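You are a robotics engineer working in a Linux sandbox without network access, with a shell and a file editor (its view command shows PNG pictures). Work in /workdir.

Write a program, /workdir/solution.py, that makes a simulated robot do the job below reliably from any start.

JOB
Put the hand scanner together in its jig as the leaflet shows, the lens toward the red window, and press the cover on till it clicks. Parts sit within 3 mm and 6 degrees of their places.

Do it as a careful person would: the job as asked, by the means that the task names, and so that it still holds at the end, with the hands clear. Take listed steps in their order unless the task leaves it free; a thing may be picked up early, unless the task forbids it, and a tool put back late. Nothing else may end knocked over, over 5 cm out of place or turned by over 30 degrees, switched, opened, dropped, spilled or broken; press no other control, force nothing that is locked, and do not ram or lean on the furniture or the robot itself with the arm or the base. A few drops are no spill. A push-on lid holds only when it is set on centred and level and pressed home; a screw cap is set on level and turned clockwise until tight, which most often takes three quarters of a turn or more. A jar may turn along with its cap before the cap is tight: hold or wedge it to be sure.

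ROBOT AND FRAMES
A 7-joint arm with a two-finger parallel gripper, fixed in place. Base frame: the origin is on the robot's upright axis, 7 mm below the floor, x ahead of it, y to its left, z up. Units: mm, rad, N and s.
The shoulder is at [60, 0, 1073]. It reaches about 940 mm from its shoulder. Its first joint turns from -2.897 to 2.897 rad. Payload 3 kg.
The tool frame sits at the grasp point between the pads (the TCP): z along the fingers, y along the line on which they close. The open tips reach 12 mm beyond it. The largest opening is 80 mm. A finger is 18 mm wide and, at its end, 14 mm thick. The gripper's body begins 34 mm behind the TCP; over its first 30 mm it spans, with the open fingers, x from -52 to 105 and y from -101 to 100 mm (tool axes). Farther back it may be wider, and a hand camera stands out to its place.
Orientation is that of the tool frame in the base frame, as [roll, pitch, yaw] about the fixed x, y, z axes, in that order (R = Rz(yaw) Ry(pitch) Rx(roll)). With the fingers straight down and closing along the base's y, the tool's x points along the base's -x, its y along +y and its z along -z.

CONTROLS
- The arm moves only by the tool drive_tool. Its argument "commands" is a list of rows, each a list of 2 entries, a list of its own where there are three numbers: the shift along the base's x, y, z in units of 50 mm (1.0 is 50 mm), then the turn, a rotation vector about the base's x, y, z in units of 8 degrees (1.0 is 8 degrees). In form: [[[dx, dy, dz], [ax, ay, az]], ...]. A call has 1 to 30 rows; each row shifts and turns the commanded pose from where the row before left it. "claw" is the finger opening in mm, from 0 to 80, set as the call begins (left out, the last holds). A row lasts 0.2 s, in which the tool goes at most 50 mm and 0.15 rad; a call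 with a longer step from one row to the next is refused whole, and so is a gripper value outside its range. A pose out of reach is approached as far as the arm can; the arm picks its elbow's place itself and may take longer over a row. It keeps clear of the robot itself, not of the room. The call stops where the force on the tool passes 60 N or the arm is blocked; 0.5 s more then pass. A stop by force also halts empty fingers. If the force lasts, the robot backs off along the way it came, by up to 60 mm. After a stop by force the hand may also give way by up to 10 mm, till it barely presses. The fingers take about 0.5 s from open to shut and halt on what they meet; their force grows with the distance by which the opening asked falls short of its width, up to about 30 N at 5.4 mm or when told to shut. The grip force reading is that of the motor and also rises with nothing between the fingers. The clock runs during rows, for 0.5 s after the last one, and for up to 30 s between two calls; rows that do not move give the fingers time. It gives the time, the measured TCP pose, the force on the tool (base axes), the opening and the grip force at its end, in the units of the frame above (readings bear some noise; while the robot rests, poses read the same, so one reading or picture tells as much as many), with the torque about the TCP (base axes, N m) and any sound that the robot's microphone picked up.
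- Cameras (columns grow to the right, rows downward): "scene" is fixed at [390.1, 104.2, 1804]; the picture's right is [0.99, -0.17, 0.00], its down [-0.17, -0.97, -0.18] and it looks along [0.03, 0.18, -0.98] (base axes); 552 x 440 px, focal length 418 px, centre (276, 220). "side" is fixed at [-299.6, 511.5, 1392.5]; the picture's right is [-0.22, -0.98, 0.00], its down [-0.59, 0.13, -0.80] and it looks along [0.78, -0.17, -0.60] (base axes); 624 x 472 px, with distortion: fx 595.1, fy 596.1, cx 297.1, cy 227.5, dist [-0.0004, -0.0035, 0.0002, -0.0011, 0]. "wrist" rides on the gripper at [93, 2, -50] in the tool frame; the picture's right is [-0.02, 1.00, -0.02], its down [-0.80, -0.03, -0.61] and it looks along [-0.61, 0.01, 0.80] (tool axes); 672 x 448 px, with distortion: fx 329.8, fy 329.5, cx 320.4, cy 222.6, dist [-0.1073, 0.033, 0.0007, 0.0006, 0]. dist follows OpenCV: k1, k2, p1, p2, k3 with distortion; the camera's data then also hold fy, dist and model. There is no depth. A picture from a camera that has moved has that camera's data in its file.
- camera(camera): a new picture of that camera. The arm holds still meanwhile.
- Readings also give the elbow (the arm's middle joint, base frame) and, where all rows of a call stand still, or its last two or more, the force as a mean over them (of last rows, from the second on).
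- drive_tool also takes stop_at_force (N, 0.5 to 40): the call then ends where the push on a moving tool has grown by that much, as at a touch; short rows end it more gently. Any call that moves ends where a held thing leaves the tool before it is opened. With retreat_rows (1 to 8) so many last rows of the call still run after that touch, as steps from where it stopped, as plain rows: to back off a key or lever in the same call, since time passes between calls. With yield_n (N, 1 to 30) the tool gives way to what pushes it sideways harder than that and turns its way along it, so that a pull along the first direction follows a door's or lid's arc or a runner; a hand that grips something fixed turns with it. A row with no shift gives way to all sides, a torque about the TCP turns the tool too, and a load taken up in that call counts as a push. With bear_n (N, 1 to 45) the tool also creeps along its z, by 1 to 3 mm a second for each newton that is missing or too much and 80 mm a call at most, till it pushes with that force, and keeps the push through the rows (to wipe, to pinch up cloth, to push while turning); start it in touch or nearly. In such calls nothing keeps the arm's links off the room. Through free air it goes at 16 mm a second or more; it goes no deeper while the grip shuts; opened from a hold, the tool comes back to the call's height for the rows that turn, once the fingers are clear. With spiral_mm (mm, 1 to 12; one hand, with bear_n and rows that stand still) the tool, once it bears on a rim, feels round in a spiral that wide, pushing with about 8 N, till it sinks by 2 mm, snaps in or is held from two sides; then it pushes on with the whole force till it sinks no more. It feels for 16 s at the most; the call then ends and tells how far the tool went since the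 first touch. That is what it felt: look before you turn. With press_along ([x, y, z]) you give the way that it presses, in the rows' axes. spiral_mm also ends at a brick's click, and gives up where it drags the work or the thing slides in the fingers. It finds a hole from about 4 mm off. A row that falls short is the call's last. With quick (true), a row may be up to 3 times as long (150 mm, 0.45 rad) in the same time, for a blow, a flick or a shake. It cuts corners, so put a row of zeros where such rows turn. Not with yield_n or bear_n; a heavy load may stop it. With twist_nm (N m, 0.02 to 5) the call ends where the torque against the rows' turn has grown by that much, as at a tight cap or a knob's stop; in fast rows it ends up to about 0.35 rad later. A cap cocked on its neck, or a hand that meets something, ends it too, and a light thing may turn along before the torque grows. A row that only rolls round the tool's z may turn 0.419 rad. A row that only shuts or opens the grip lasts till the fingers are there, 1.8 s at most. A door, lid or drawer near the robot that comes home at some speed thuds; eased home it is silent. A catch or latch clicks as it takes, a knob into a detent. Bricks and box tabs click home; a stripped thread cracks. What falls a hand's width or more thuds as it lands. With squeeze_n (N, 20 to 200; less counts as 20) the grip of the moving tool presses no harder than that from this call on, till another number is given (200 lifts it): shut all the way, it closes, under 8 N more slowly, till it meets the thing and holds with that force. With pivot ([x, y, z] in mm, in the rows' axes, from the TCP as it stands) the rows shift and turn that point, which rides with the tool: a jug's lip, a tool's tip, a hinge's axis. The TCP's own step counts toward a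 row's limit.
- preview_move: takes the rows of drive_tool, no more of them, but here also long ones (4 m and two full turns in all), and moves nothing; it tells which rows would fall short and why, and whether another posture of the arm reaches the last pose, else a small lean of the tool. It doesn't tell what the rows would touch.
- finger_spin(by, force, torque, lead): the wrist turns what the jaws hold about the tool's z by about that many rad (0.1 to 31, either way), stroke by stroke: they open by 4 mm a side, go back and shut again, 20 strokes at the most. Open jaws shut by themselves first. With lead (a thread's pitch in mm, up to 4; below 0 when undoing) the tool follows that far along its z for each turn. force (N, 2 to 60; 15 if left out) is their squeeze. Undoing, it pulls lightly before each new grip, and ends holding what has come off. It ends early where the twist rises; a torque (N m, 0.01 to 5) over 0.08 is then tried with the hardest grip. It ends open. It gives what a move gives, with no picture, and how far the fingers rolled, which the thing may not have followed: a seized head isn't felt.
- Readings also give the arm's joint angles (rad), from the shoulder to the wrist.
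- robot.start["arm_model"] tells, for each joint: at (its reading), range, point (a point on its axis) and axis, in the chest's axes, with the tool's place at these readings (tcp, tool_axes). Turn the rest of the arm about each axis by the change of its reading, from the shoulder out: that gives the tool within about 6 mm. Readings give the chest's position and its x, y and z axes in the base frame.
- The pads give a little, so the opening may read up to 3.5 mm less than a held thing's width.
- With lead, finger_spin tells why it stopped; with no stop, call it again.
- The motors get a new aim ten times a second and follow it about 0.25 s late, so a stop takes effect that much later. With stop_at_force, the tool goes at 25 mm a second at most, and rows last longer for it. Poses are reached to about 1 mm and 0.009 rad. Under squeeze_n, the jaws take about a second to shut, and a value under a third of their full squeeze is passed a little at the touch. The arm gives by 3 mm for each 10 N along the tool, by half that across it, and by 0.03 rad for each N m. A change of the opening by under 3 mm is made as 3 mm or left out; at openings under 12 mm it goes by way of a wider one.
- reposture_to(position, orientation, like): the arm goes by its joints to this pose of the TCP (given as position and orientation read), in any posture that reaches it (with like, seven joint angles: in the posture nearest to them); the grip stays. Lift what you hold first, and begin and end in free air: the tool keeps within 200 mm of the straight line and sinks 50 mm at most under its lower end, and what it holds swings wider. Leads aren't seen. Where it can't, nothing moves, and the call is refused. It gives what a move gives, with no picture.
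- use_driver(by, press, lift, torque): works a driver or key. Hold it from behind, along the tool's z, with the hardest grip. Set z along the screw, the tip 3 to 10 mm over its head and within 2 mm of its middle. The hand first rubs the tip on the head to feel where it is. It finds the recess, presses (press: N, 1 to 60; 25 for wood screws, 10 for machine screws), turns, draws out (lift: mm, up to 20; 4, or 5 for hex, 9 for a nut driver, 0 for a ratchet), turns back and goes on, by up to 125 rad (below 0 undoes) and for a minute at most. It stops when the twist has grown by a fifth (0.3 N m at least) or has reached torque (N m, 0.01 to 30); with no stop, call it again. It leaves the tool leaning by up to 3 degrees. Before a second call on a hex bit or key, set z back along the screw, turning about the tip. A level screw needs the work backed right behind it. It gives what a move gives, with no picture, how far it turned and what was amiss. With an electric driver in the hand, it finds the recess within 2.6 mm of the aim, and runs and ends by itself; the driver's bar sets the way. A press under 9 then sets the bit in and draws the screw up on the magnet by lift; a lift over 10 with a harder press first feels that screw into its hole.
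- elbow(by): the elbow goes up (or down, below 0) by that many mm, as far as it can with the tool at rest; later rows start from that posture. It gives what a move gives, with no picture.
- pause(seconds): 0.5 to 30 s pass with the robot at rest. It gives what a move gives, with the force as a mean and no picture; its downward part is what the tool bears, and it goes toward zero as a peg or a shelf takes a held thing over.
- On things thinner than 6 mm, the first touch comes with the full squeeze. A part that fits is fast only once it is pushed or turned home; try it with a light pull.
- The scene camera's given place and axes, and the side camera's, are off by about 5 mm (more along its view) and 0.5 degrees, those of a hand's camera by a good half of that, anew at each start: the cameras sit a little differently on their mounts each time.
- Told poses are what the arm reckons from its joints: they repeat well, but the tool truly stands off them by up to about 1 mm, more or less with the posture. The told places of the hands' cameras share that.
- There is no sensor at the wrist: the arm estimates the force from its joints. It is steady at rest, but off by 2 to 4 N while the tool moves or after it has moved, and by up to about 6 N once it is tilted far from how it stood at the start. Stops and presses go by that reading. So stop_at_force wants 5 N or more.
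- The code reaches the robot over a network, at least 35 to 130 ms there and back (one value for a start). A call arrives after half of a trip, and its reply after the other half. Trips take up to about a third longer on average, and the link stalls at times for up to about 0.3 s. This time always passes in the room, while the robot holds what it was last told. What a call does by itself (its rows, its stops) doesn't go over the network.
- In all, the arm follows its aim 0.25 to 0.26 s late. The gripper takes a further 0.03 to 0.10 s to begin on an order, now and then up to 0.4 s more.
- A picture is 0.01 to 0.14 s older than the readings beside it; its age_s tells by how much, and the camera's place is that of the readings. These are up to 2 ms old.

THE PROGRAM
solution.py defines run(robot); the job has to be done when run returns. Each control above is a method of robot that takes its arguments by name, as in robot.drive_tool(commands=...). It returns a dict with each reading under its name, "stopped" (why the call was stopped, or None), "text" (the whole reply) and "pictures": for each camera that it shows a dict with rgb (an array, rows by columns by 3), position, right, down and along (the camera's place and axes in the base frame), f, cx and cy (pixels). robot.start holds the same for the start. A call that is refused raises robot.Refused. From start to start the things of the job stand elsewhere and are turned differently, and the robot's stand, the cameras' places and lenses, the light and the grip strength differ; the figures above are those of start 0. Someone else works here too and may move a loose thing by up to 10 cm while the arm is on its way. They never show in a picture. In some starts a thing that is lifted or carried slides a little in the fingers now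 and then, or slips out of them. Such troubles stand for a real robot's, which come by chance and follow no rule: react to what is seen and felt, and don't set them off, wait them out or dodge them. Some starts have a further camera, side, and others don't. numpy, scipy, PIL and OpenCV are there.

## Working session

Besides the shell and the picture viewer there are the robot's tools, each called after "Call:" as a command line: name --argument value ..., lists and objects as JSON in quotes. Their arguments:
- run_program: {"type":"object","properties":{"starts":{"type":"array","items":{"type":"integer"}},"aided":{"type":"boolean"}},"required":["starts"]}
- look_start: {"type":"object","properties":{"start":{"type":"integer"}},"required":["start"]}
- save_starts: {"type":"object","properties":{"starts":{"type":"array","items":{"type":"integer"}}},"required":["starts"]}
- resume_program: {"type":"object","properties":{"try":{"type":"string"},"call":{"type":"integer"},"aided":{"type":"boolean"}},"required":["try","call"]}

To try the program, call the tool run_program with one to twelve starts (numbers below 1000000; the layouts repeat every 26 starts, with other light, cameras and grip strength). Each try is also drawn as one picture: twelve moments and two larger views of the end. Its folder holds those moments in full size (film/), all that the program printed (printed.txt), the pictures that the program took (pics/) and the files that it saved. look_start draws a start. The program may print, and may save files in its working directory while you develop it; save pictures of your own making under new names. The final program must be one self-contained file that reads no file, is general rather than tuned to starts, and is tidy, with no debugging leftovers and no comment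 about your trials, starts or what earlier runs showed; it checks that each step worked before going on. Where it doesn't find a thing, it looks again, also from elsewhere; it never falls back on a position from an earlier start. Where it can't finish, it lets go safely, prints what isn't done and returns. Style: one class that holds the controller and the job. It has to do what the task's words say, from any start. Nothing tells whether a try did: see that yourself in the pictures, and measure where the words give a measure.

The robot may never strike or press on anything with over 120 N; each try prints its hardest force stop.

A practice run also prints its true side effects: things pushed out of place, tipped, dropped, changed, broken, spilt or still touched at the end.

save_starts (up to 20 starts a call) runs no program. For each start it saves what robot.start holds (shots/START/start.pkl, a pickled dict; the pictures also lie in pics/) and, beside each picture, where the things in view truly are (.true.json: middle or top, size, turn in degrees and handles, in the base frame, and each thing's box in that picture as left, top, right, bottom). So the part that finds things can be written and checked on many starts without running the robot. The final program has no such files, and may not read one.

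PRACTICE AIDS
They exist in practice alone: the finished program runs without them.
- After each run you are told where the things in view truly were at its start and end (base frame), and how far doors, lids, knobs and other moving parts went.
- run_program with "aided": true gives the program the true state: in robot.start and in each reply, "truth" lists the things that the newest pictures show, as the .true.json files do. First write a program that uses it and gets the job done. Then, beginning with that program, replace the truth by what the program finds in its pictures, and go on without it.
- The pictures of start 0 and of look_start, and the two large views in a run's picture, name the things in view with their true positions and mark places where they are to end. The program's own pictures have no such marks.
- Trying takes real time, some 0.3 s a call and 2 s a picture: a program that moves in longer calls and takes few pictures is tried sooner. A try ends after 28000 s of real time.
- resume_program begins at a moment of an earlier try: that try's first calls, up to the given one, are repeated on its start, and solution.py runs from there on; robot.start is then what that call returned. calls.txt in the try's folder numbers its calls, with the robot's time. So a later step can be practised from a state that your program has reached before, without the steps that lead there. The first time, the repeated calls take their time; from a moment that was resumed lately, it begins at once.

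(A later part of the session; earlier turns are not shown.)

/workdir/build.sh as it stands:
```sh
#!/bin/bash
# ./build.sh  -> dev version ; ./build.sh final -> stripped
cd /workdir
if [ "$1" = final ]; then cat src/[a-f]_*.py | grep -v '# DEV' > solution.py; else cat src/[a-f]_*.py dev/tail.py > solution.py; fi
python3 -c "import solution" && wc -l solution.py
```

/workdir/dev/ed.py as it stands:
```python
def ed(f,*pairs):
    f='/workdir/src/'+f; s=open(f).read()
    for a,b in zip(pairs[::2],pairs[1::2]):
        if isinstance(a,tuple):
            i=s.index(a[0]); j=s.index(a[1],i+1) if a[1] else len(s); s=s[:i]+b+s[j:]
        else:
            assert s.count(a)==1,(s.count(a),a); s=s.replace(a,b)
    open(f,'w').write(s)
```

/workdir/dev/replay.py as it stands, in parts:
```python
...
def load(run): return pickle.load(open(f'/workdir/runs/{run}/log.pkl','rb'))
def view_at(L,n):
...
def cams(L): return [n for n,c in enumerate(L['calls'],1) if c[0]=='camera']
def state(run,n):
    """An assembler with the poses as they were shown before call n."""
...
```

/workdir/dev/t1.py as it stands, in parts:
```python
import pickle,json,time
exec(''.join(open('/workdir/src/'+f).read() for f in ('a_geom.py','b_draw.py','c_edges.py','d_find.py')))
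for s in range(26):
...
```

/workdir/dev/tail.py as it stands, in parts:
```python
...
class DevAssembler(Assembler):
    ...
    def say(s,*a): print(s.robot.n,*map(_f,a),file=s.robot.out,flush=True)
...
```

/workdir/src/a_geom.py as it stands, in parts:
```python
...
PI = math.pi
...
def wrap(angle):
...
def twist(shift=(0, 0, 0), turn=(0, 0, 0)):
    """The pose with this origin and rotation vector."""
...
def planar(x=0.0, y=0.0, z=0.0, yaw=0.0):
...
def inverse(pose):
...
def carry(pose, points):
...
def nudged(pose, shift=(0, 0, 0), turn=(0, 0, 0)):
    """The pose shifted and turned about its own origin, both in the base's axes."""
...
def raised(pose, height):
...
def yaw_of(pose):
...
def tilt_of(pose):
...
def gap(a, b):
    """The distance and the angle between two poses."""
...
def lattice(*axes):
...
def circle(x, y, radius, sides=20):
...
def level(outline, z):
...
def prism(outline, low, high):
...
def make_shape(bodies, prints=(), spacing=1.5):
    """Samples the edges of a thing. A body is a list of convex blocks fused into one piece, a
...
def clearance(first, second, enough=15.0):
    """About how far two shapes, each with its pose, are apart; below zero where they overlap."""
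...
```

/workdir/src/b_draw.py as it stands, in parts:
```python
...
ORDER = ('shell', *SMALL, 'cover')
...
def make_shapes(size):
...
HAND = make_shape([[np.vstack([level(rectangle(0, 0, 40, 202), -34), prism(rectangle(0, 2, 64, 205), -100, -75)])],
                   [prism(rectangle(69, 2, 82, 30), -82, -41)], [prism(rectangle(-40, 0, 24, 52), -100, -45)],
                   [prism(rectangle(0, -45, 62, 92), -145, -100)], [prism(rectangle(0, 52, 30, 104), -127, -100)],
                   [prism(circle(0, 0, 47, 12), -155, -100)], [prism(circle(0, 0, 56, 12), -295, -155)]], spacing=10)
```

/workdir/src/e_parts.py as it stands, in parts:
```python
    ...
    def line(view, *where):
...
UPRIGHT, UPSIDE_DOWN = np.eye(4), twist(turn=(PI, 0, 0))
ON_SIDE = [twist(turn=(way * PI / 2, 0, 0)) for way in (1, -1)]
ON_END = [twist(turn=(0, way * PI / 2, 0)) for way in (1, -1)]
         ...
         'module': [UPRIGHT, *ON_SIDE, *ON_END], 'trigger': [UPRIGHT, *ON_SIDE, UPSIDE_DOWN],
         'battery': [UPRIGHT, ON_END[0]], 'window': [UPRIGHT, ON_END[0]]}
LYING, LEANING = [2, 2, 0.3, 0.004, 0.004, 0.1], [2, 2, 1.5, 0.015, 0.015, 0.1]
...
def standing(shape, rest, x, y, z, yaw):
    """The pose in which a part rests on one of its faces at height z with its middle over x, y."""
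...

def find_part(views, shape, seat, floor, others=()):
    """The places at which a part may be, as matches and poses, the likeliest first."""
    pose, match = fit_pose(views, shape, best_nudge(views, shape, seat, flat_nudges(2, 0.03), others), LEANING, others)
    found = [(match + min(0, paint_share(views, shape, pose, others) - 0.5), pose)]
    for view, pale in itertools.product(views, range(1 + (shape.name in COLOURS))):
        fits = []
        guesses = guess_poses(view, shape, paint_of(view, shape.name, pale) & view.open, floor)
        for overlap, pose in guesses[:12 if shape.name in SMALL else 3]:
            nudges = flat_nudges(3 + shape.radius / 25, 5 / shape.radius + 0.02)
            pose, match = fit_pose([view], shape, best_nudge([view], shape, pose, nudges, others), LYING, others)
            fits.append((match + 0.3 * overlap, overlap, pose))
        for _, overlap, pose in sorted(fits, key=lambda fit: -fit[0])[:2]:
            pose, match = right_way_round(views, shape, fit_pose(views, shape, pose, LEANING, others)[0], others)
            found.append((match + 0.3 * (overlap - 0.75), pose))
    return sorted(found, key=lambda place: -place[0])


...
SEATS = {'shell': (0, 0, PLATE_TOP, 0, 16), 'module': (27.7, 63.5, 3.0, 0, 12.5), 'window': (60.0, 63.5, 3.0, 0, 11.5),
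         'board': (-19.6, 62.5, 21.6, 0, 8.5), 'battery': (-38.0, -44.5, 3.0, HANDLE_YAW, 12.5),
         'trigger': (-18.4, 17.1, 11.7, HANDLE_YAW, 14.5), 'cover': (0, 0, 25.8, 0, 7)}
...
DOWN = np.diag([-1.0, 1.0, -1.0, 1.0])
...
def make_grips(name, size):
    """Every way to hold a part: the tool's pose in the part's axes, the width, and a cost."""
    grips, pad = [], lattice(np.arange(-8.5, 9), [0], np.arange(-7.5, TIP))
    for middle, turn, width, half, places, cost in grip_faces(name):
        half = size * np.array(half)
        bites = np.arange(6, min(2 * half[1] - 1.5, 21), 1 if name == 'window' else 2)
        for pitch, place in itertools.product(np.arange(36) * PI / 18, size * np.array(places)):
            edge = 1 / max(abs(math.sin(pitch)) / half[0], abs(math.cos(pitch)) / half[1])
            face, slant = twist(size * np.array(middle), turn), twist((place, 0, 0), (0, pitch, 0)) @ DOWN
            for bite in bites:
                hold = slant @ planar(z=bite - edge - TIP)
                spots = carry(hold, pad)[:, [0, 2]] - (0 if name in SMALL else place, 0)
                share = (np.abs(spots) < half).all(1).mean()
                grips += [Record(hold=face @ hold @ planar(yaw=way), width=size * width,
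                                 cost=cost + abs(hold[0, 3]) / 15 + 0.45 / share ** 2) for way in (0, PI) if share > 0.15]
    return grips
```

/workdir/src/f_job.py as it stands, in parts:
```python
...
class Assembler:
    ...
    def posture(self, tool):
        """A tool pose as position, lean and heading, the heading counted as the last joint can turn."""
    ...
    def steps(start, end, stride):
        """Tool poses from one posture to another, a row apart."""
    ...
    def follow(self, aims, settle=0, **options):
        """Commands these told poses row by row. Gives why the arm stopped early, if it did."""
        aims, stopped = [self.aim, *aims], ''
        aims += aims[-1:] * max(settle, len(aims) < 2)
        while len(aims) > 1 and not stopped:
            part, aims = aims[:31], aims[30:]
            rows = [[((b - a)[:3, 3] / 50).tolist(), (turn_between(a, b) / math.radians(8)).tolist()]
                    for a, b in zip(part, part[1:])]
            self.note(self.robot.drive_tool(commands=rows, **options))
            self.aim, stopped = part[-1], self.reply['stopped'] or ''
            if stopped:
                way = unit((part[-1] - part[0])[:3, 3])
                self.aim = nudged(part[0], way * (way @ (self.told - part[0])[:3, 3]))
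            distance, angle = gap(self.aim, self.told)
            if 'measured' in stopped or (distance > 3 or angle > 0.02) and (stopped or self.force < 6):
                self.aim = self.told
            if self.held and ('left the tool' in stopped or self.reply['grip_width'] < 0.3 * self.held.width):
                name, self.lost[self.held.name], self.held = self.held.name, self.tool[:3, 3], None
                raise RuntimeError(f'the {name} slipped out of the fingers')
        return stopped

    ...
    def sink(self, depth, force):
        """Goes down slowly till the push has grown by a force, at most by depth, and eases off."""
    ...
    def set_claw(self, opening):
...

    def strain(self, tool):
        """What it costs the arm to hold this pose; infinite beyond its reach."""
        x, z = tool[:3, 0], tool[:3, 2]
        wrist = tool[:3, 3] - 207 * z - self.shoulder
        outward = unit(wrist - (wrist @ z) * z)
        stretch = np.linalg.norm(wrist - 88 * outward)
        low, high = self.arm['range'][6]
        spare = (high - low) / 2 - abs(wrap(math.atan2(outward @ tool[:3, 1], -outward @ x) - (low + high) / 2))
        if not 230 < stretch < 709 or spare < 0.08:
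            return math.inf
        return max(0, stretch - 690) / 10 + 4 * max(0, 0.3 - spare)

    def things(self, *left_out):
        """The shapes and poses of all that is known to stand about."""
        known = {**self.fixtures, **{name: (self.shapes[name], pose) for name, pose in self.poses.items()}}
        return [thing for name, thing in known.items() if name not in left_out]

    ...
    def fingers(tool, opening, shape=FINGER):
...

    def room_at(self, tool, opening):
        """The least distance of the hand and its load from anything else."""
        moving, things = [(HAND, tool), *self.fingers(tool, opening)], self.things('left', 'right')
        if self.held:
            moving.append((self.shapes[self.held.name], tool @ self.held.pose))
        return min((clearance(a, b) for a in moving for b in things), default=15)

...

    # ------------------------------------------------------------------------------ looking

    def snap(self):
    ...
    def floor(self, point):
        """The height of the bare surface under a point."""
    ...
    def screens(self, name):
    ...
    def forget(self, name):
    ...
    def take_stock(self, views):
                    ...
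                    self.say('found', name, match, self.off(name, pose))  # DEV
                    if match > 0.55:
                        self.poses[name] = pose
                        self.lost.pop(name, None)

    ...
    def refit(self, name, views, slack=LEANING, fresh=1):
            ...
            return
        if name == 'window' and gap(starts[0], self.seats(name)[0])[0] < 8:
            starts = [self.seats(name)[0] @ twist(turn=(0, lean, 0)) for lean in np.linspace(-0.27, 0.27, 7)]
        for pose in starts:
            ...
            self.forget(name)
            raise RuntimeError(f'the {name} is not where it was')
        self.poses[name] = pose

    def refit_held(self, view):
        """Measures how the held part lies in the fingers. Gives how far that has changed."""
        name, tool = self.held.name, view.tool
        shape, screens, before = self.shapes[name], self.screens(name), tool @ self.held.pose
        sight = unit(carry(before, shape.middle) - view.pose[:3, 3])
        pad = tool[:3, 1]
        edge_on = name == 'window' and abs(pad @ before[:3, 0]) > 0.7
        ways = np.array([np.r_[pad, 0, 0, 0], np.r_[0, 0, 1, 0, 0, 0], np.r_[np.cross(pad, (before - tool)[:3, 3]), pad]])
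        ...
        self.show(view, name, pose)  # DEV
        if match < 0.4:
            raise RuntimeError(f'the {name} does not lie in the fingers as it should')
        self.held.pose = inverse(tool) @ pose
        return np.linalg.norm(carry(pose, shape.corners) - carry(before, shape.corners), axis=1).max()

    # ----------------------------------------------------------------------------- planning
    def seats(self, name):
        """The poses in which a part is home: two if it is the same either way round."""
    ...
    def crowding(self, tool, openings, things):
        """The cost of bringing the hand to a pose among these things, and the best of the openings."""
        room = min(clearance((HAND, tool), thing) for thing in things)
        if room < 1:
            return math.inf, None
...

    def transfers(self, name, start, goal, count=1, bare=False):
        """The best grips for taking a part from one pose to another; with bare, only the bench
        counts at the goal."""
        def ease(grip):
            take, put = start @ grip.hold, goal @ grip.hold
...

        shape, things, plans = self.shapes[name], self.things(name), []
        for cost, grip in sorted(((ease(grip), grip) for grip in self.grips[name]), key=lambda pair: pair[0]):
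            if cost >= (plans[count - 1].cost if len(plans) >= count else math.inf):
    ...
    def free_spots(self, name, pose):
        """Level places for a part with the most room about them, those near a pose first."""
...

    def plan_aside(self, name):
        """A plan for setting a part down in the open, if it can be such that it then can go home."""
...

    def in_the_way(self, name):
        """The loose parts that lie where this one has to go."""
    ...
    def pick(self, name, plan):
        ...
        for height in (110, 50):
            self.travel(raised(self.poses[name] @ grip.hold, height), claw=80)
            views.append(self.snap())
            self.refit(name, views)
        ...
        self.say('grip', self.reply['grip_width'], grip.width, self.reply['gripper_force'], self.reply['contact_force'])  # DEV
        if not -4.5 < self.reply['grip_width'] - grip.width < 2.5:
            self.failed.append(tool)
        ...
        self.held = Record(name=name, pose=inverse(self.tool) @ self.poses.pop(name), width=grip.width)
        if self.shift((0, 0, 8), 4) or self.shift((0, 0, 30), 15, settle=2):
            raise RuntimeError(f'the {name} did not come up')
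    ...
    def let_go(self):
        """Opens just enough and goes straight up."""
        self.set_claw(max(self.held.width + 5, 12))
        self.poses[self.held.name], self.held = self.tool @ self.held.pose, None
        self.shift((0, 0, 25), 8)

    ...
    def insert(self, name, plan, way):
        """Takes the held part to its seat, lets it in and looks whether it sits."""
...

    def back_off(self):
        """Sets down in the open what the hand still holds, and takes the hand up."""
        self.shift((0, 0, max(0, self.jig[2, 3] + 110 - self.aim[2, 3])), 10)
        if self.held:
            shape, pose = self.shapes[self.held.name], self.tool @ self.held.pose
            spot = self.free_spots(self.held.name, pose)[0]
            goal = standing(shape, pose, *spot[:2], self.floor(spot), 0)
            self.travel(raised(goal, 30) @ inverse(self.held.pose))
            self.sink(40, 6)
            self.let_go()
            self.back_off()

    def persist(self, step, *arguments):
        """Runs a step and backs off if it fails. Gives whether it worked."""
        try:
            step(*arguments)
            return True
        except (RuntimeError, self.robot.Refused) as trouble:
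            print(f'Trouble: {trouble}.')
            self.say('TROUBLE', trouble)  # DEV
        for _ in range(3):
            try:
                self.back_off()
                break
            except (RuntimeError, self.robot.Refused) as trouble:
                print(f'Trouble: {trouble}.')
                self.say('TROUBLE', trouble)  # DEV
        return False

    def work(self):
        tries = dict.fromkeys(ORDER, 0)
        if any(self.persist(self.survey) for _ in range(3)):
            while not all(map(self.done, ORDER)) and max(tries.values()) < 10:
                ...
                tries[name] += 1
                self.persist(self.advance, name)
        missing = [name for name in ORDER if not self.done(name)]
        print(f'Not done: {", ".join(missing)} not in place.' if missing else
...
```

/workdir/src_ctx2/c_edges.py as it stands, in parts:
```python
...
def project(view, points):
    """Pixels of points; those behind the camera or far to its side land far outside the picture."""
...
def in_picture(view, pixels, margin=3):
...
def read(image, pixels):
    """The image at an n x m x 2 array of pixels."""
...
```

```bash
cd /workdir && python3 - <<'E'
import sys; sys.path.insert(0,'dev')
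from ed import ed
ed('b_draw.py', "[prism(circle(0, 0, 56, 12), -295, -155)]], spacing=10)\n", '''[prism(circle(0, 0, 56, 12), -295, -155)]], spacing=10)
WRIST = make_shape([[np.vstack([prism(circle(0, 0, 56, 12), -100, 50), level(circle(0, 0, 36, 12), -130)])[:, [0, 2, 1]]]], spacing=15)
UPPER_ARM, FOREARM, FOREARM_KINK = 326.6, 392.8, 0.21
''')
ed('e_parts.py',
"grips += [Record(hold=face @ hold @ planar(yaw=way), width=size * width,",
"grips += [Record(hold=face @ hold @ planar(yaw=way), width=size * width, rough=False,",
"def find_part(", '''def label_up(views, shape, pose):
    """The battery's pose, turned over if its lettering stands on its head."""
    def sight(view, side):
        eye = carry(inverse(pose), view.pose[:3, 3]) - shape.middle
        return in_picture(view, project(view, carry(pose, shape.middle)), 30) * side * eye[0] / np.linalg.norm(eye) ** 3

    view, side = max(itertools.product(views, (1, -1)), key=lambda pair: sight(*pair))
    face = lattice([side * 10.15], np.arange(-14, 14, 0.5), side * np.arange(-29, 29, 0.5))[:, [0, 2, 1]]
    face = carry(pose, shape.middle + face * shape.half[1] / 35.2).reshape(56, -1, 3)
    words = np.zeros((44, 104), np.float32)
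    for row, first, last in ((27, 8, 50), (27, 56, 78), (27, 84, 96), (9, 13, 49), (9, 55, 91)):
        words[row:row + 11, first:last] = 1
    picture = read(view.image[..., 0], project(view, face))
    up, down = (cv2.matchTemplate(picture, way, cv2.TM_CCOEFF_NORMED).max() for way in (words, cv2.flip(words, -1)))
    label_up.last = (up, down, sight(view, side) * 1e5)  # DEV
    return pose @ twist(2 * shape.middle, (PI, 0, 0)) if down > max(up, 0.45) else pose


def find_part(''')
open('src/e_parts.py','a').write('''

def rough_grips(grips, pose):
    """The grips turned about the upright and shifted between the wide open fingers, which then
    push a part that lies in this pose into line."""
    rough = []
    for grip, skew, shift in itertools.product(grips, np.linspace(-0.75, 0.75, 7), np.linspace(-1, 1, 5)):
        if tilt_of(pose @ grip.hold @ DOWN) < 1:
            tool = nudged(pose @ grip.hold, turn=(0, 0, skew)) @ planar(y=shift * (35 - grip.width / 2))
            rough.append(Record(hold=inverse(pose) @ tool, width=76, rough=True, cost=grip.cost + 6 * abs(skew) + 3 * abs(shift)))
    return rough
''')
ed('f_job.py',
"            self.aim, stopped = part[-1], self.reply['stopped'] or ''\n",
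"            self.aim, stopped = part[-1], self.reply['stopped'] or 'out of reach' * ('out of reach' in self.reply['text'])\n",
"self.reply['grip_width'] < 0.3 * self.held.width):", "self.reply['grip_width'] < 0.7):",
("    def strain(self","    def things(self"), '''    def wrist(self, tool):
        """The wrist's pose when the arm lies in one plane with the tool: x outward, z as the tool's."""
        x, y, _ = carry(inverse(tool), self.shoulder)
        return tool @ planar(z=-207, yaw=math.atan2(-y, -x)) @ planar(x=-88)

    def strain(self, tool):
        """What it costs the arm to hold this pose; infinite beyond its reach."""
        wrist = self.wrist(tool)
        arm = wrist[:3, 3] - self.shoulder
        stretch = math.hypot(*arm)
        if not 230 < stretch < 710:
            return math.inf
        bend = (math.atan2(arm @ wrist[:3, 0], arm @ wrist[:3, 2]) - FOREARM_KINK
                - math.acos((FOREARM ** 2 + stretch ** 2 - UPPER_ARM ** 2) / (2 * FOREARM * stretch)))
        roll = math.atan2(wrist[:3, 0] @ tool[:3, 1], -wrist[:3, 0] @ tool[:3, 0])
        elbow_up = (wrist[0, 1] * arm[1] - wrist[1, 1] * arm[0]) / math.hypot(*arm[:2])
        (least, _), (low, high) = self.arm['range'][5:]
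        spare = min(bend - least, (high - low) / 2 - abs(wrap(roll - (low + high) / 2)))
        if spare < 0.08 or elbow_up < 0.3:
            return math.inf
        return max(0, stretch - 690) / 10 + 8 * max(0, 0.3 - spare) + 2 * (1 - elbow_up)

''',
("    def room_at(self","    # ------------------------------------------------------------------------------ looking"), '''    def limbs(self, tool):
        return [(HAND, tool), (WRIST, self.wrist(tool))]

    def room_at(self, tool, opening):
        """The least distance of the hand and its load from anything else."""
        moving, things = [*self.limbs(tool), *self.fingers(tool, opening)], self.things('left', 'right')
        if self.held:
            moving.append((self.shapes[self.held.name], tool @ self.held.pose))
        return min((clearance(a, b) for a in moving for b in things), default=15)

    def travel(self, goal, **options):
        """Goes to a pose in free air by the plainest way that keeps clear of everything."""
        start, end = self.posture(self.tool), self.posture(goal)
        opening = options.get('claw', self.reply['grip_width'])
        if opening > self.reply['grip_width'] + 3 and self.room_at(self.tool, opening) < 3:
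            self.travel(goal)
            self.set_claw(opening)
            return
        needed = min(11, self.room_at(self.tool, opening), max(self.room_at(goal, opening), 0)) - 1
        best = (-math.inf, [])
        detours = itertools.product((0, 30, 80, 160), (math.inf, -20, -90), (1, 0.4))
        for lift, front, lean in ((None, math.inf, 1), *detours):
            corners, route, room = [start, start.copy(), end.copy(), end], [], needed
            for corner in corners[1:3]:
                corner[2] = corner[2] if lift is None else max(start[2], end[2]) + lift
                corner[:3] -= self.jig[:3, 1] * max(0, carry(inverse(self.jig), corner[:3])[1] - front)
                corner[3:5] *= lean
            for a, b in zip(corners, corners[1:]):
                leg = self.steps(a, b, 15 if self.held else 20)
                route += leg + 2 * leg[-1:]
            for tool in route:
                room = min(room, self.room_at(tool, opening), math.inf if self.strain(tool) < math.inf else needed / 2 - 0.5)
                if room <= best[0]:
                    break
            best = max(best, (room, route), key=lambda way: way[0])
            if room >= needed:
                break
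        if best[0] < needed: self.say('tight route', best[0], needed)  # DEV
        if best[0] < min(needed, 1) - 2:
            raise RuntimeError('there is no clear way for the hand')
        back = self.told @ inverse(self.tool)
        stopped = self.follow([back @ tool for tool in best[1][1::2]], 2, **options)
        distance, angle = gap(self.tool, goal)
        if distance > 8 or angle > 0.06:
            raise RuntimeError(f'the arm did not get where it was sent ({stopped})')

''',
"                    if match > 0.55:\n                        self.poses[name] = pose\n",
"                    if match > 0.55:\n                        self.poses[name] = label_up(views, self.shapes[name], pose) if name == 'battery' else pose\n",
"        if name == 'window' and gap(starts[0], self.seats(name)[0])[0] < 8:\n",
"        slotted = name == 'window' and gap(starts[0], self.seats(name)[0])[0] < 8\n        if slotted:\n",
"            raise RuntimeError(f'the {name} is not where it was')\n        self.poses[name] = pose\n",
'''            raise RuntimeError(f'the {name} is not where it was')
        self.poses[name] = self.in_slot(pose) if slotted else pose

    def in_slot(self, pose):
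        """The window's pose as it follows from its top edge, for its foot doesn't show in the slot."""
        seat, height = self.seats('window')[0], 2 * self.shapes['window'].middle[2]
        top = carry(inverse(seat) @ pose, (0, 0, height))
        lean = (top[0] - np.clip(top[0], -2 * self.size, 2 * self.size)) / (height - self.size * SEATS['window'][4])
        return seat @ planar(*top, yaw_of(inverse(seat) @ pose)) @ twist(turn=(0, lean, 0)) @ planar(z=-height)
''',
"        room = min(clearance((HAND, tool), thing) for thing in things)\n",
"        room = min(clearance(limb, thing) for limb in self.limbs(tool) for thing in things)\n",
("    def transfers(self","        def ease(grip)"), '''    def transfers(self, name, grips, goal, count=1, bare=False):
        """The best of the grips for taking a part to a pose; with bare, only the bench counts there."""
''',
"        shape, things, plans = self.shapes[name], self.things(name), []\n        for cost, grip in sorted(((ease(grip), grip) for grip in self.grips[name]), key=lambda pair: pair[0]):",
"        shape, start, things, plans = self.shapes[name], self.poses[name], self.things(name), []\n        for cost, grip in sorted(((ease(grip), grip) for grip in grips), key=lambda pair: pair[0]):",
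("    def plan_aside(self","    def in_the_way"), '''    def plan_place(self, name, start, rest, plans):
        """The best of the plans, with a goal in the open where the part rests in the given way."""
        shape, things = self.shapes[name], self.things(name)
        crowd = [(self.shapes['shell'], self.seats('shell')[0]), *self.screens(name)]
        homeward = yaw_of(self.jig) + SEATS[name][3] - yaw_of(rest)
        for spot in self.free_spots(name, start) if plans else ():
            best = Record(cost=math.inf)
            for turn in np.arange(-6, 6) * PI / 6:
                goal = standing(shape, rest, *spot[:2], self.floor(spot), homeward + turn)
                if min(clearance((shape, raised(goal, 3)), thing) for thing in crowd) < 2.5:
                    continue
                for plan in plans:
                    tool = goal @ plan.grip.hold
                    cost = plan.cost + turn ** 2 + self.strain(tool)
                    if cost < best.cost:
                        cost += self.crowding(tool, [min(plan.grip.width + 8, 80)], things)[0]
                    if cost < best.cost:
                        best = Record(**{**vars(plan), 'cost': cost, 'goal': goal})
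            if best.cost < math.inf:
                return best
        return None

    def plan_aside(self, name):
        """A plan for setting a part down in the open, if it can be such that it then can go home."""
        shape, start = self.shapes[name], self.poses[name]
        for rest in (UPRIGHT, *[rest for rest in ON_SIDE + ON_END if tilt_of(start) > 0.5], start):
            grips = rough_grips(self.grips[name], start) if rest is start else self.grips[name]
            plans = self.transfers(name, grips, standing(shape, rest, *self.jig[:3, 3], 0), 25, bare=True)
            plan = self.plan_place(name, start, rest, plans)
            if plan:
                return plan
        self.forget(name)
        raise RuntimeError(f'there is no way to take the {name} as it lies')

''',
"            self.travel(raised(self.poses[name] @ grip.hold, height), claw=80)\n",
"            above = raised(self.poses[name] @ grip.hold, height)\n            self.travel(above, claw=80 if self.room_at(above, 80) > 5 else float(plan.opening))\n",
("        if not -4.5 < self.reply['grip_width']","        if self.shift((0, 0, 8), 4)"), '''        if not (1 if grip.rough else max(1, grip.width - 4.5)) < self.reply['grip_width'] < grip.width + 2.5:
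            self.failed.append(tool)
            self.set_claw(plan.opening)
            raise RuntimeError(f'the fingers did not close on the {name}')
        self.held = Record(name=name, pose=inverse(self.tool) @ self.poses.pop(name), width=grip.width, rough=grip.rough)
''',
"        name, tool = self.held.name, view.tool\n", "        if self.held.rough:\n            return\n        name, tool = self.held.name, view.tool\n",
'"""Measures how the held part lies in the fingers. Gives how far that has changed."""', '"""Measures how the held part lies in the fingers."""',
"        return np.linalg.norm(carry(pose, shape.corners) - carry(before, shape.corners), axis=1).max()\n", "",
"        if match < 0.4:\n            raise", "        if match < 0.4:\n            self.held.rough = True\n            raise",
"        self.poses[self.held.name], self.held = self.tool @ self.held.pose, None\n",
"        held, self.held = self.held, None\n        self.poses[held.name] = self.tool @ held.pose\n        if held.rough:\n            self.forget(held.name)\n",
("    def back_off(self","    def work(self"), '''    def back_off(self):
        """Takes the hand up, and sets down in the open what it still holds."""
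        self.shift((0, 0, max(0, self.jig[2, 3] + 110 - self.aim[2, 3])), 10)
        if self.held:
            pose, grip = self.tool @ self.held.pose, Record(hold=inverse(self.held.pose), width=self.held.width)
            plan = self.plan_place(self.held.name, pose, pose, [Record(cost=0, grip=grip)])
            if plan:
                self.travel(raised(plan.goal, 30) @ grip.hold)
            self.put_down()

    def put_down(self):
        """Sets down what the hand holds right where it is."""
        if self.held:
            self.sink(self.tool[2, 3] - self.jig[2, 3], 6)
            self.held.rough = True
            self.let_go()
            self.shift((0, 0, 50))

    def attempt(self, step, *arguments):
        """Runs a step. Gives whether it worked."""
        try:
            step(*arguments)
            return True
        except (RuntimeError, self.robot.Refused) as trouble:
            print(f'Trouble: {trouble}.')
            self.say('TROUBLE', trouble)  # DEV
            return False

''',
"self.persist(self.survey)","self.attempt(self.survey)",
"                self.persist(self.advance, name)\n","                if not self.attempt(self.advance, name) and not self.attempt(self.back_off):\n                    self.attempt(self.put_down)\n")
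E
./build.sh; cd dev; cat > t17.py <<'E'
from replay import *
import time
for r,name in [x.split(':') for x in sys.argv[1:]]:
    a,L=state(r,30); a.poses=dict(L['first']); a.grips={name:make_grips(name,a.size)}; t0=time.process_time()
    for n in ORDER[:ORDER.index(name)]: a.poses[n]=a.seats(n)[0]
    p=a.poses[name]; P=[x for s in a.seats(name) for x in a.transfers(name,a.grips[name],s)]
    try: P.append(a.plan_aside(name))
    except RuntimeError as e: print(e)
    for x in P:
        t=p@x.grip.hold; print(r,name,round(x.cost,1),x.grip.rough,round(x.grip.width),x.grip.hold[:3,3],'lean',round(math.degrees(tilt_of(t@DOWN))),'to',(inverse(a.jig)@x.goal)[:3,3],round(math.degrees(tilt_of(x.goal))))
    print(round(time.process_time()-t0),'s')
E
export OMP_NUM_THREADS=1 OPENBLAS_NUM_THREADS=1; python3 t17.py 016_start6:trigger 016_start7:board 016_start8:module 017_start11:battery 017_start13:board 017_start16:board; cat > t18.py <<'E'
from replay import *
for r in ('017_start12','017_start13','017_start14','017_start15','017_start16','017_start17','016_start10','016_start9','016_start5','016_start6','016_start7','016_start8'):
    L=load(r); S=make_shapes(L['size'])['battery']; V=[view_at(L,n) for n in cams(L) if 2<n<23]; label_up(V,S,L['first']['battery']); print(r,np.round(label_up.last,2).tolist())
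E
python3 t18.py
```

```text
1654 solution.py
there is no way to take the trigger as it lies
2 s
016_start7 board 20.2 False 13 [ 4.9  2.9 20.8] lean 30 to [270.  50.   0.] 0
1 s
016_start8 module 9.2 True 76 [ 2.5 -5.4 28.6] lean 30 to [-257.2   17.8    0. ] 0
4 s
017_start11 battery 9.9 True 76 [ 4.1  0.  30.7] lean 20 to [165.1  34.    0.2] 0
16 s
017_start13 board 19.1 False 13 [-5.8 -7.8 18.5] lean 40 to [-17.7  56.3  26.7] 0
017_start13 board 19.1 False 13 [-5.8 -7.8 18.5] lean 40 to [210. -86.   0.] 0
0 s
017_start16 board 17.1 False 13 [ 3.1 -5.  20.6] lean 20 to [-17.2  54.8  26. ] 0
017_start16 board 9.3 False 13 [ 2.6 -4.6 18.8] lean 20 to [255.   49.    0.1] 0
1 s
017_start12 [0.8, 0.72, 0.21]
017_start13 [0.82, 0.68, 0.48]
017_start14 [0.75, 0.67, 0.23]
017_start15 [0.83, 0.71, 0.49]
017_start16 [0.82, 0.71, 0.28]
017_start17 [0.79, 0.68, 0.49]
016_start10 [0.8, 0.68, 0.62]
016_start9 [0.8, 0.69, 0.37]
016_start5 [0.81, 0.69, 0.41]
016_start6 [0.77, 0.64, 0.38]
016_start7 [0.82, 0.72, 0.42]
016_start8 [0.3, 0.23, 0.43]
```

```bash
cd /workdir && python3 - <<'E'
import sys; sys.path.insert(0,'dev')
from ed import ed
ed('e_parts.py', ("def label_up","def find_part("), '''def label_up(views, shape, pose):
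    """The battery's pose, turned over if its lettering stands on its head."""
    words, readings = np.zeros((44, 104), np.float32), []
    for row, first, last in ((27, 8, 50), (27, 56, 78), (27, 84, 96), (9, 13, 49), (9, 55, 91)):
        words[row:row + 11, first:last] = 1
    for view in views:
        side = np.sign(carry(inverse(pose), view.pose[:3, 3])[0])
        face = lattice([side * 10.15], np.arange(-14, 14, 0.5), side * np.arange(-29, 29, 0.5))[:, [0, 2, 1]]
        face = carry(pose, shape.middle + face * shape.half[1] / 35.2).reshape(56, -1, 3)
        picture = read(view.image[..., 0], project(view, face))
        readings.append([cv2.matchTemplate(picture, way, cv2.TM_CCOEFF_NORMED).max() for way in (words, cv2.flip(words, -1))])
    up, down = max(readings, key=max)
    label_up.last = (up, down)  # DEV
    return pose @ twist(2 * shape.middle, (PI, 0, 0)) if down > max(up + 0.04, 0.6) else pose


''', "'battery': [UPRIGHT, ON_END[0]], 'window'", "'battery': [UPRIGHT, ON_END[0], ON_SIDE[0]], 'window'")
E
./build.sh; cd dev; export OMP_NUM_THREADS=1 OPENBLAS_NUM_THREADS=1; python3 t18.py | tr '\n' ' '
```

```text
1652 solution.py
017_start12 [0.800000011920929, 0.7099999785423279] 017_start13 [0.8299999833106995, 0.7400000095367432] 017_start14 [0.75, 0.6700000166893005] 017_start15 [0.8399999737739563, 0.7400000095367432] 017_start16 [0.8199999928474426, 0.7099999785423279] 017_start17 [0.800000011920929, 0.699999988079071] 016_start10 [0.8100000023841858, 0.7400000095367432] 016_start9 [0.8299999833106995, 0.7099999785423279] 016_start5 [0.8199999928474426, 0.7099999785423279] 016_start6 [0.800000011920929, 0.699999988079071] 016_start7 [0.8399999737739563, 0.7200000286102295] 016_start8 [0.8399999737739563, 0.7400000095367432] 
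```

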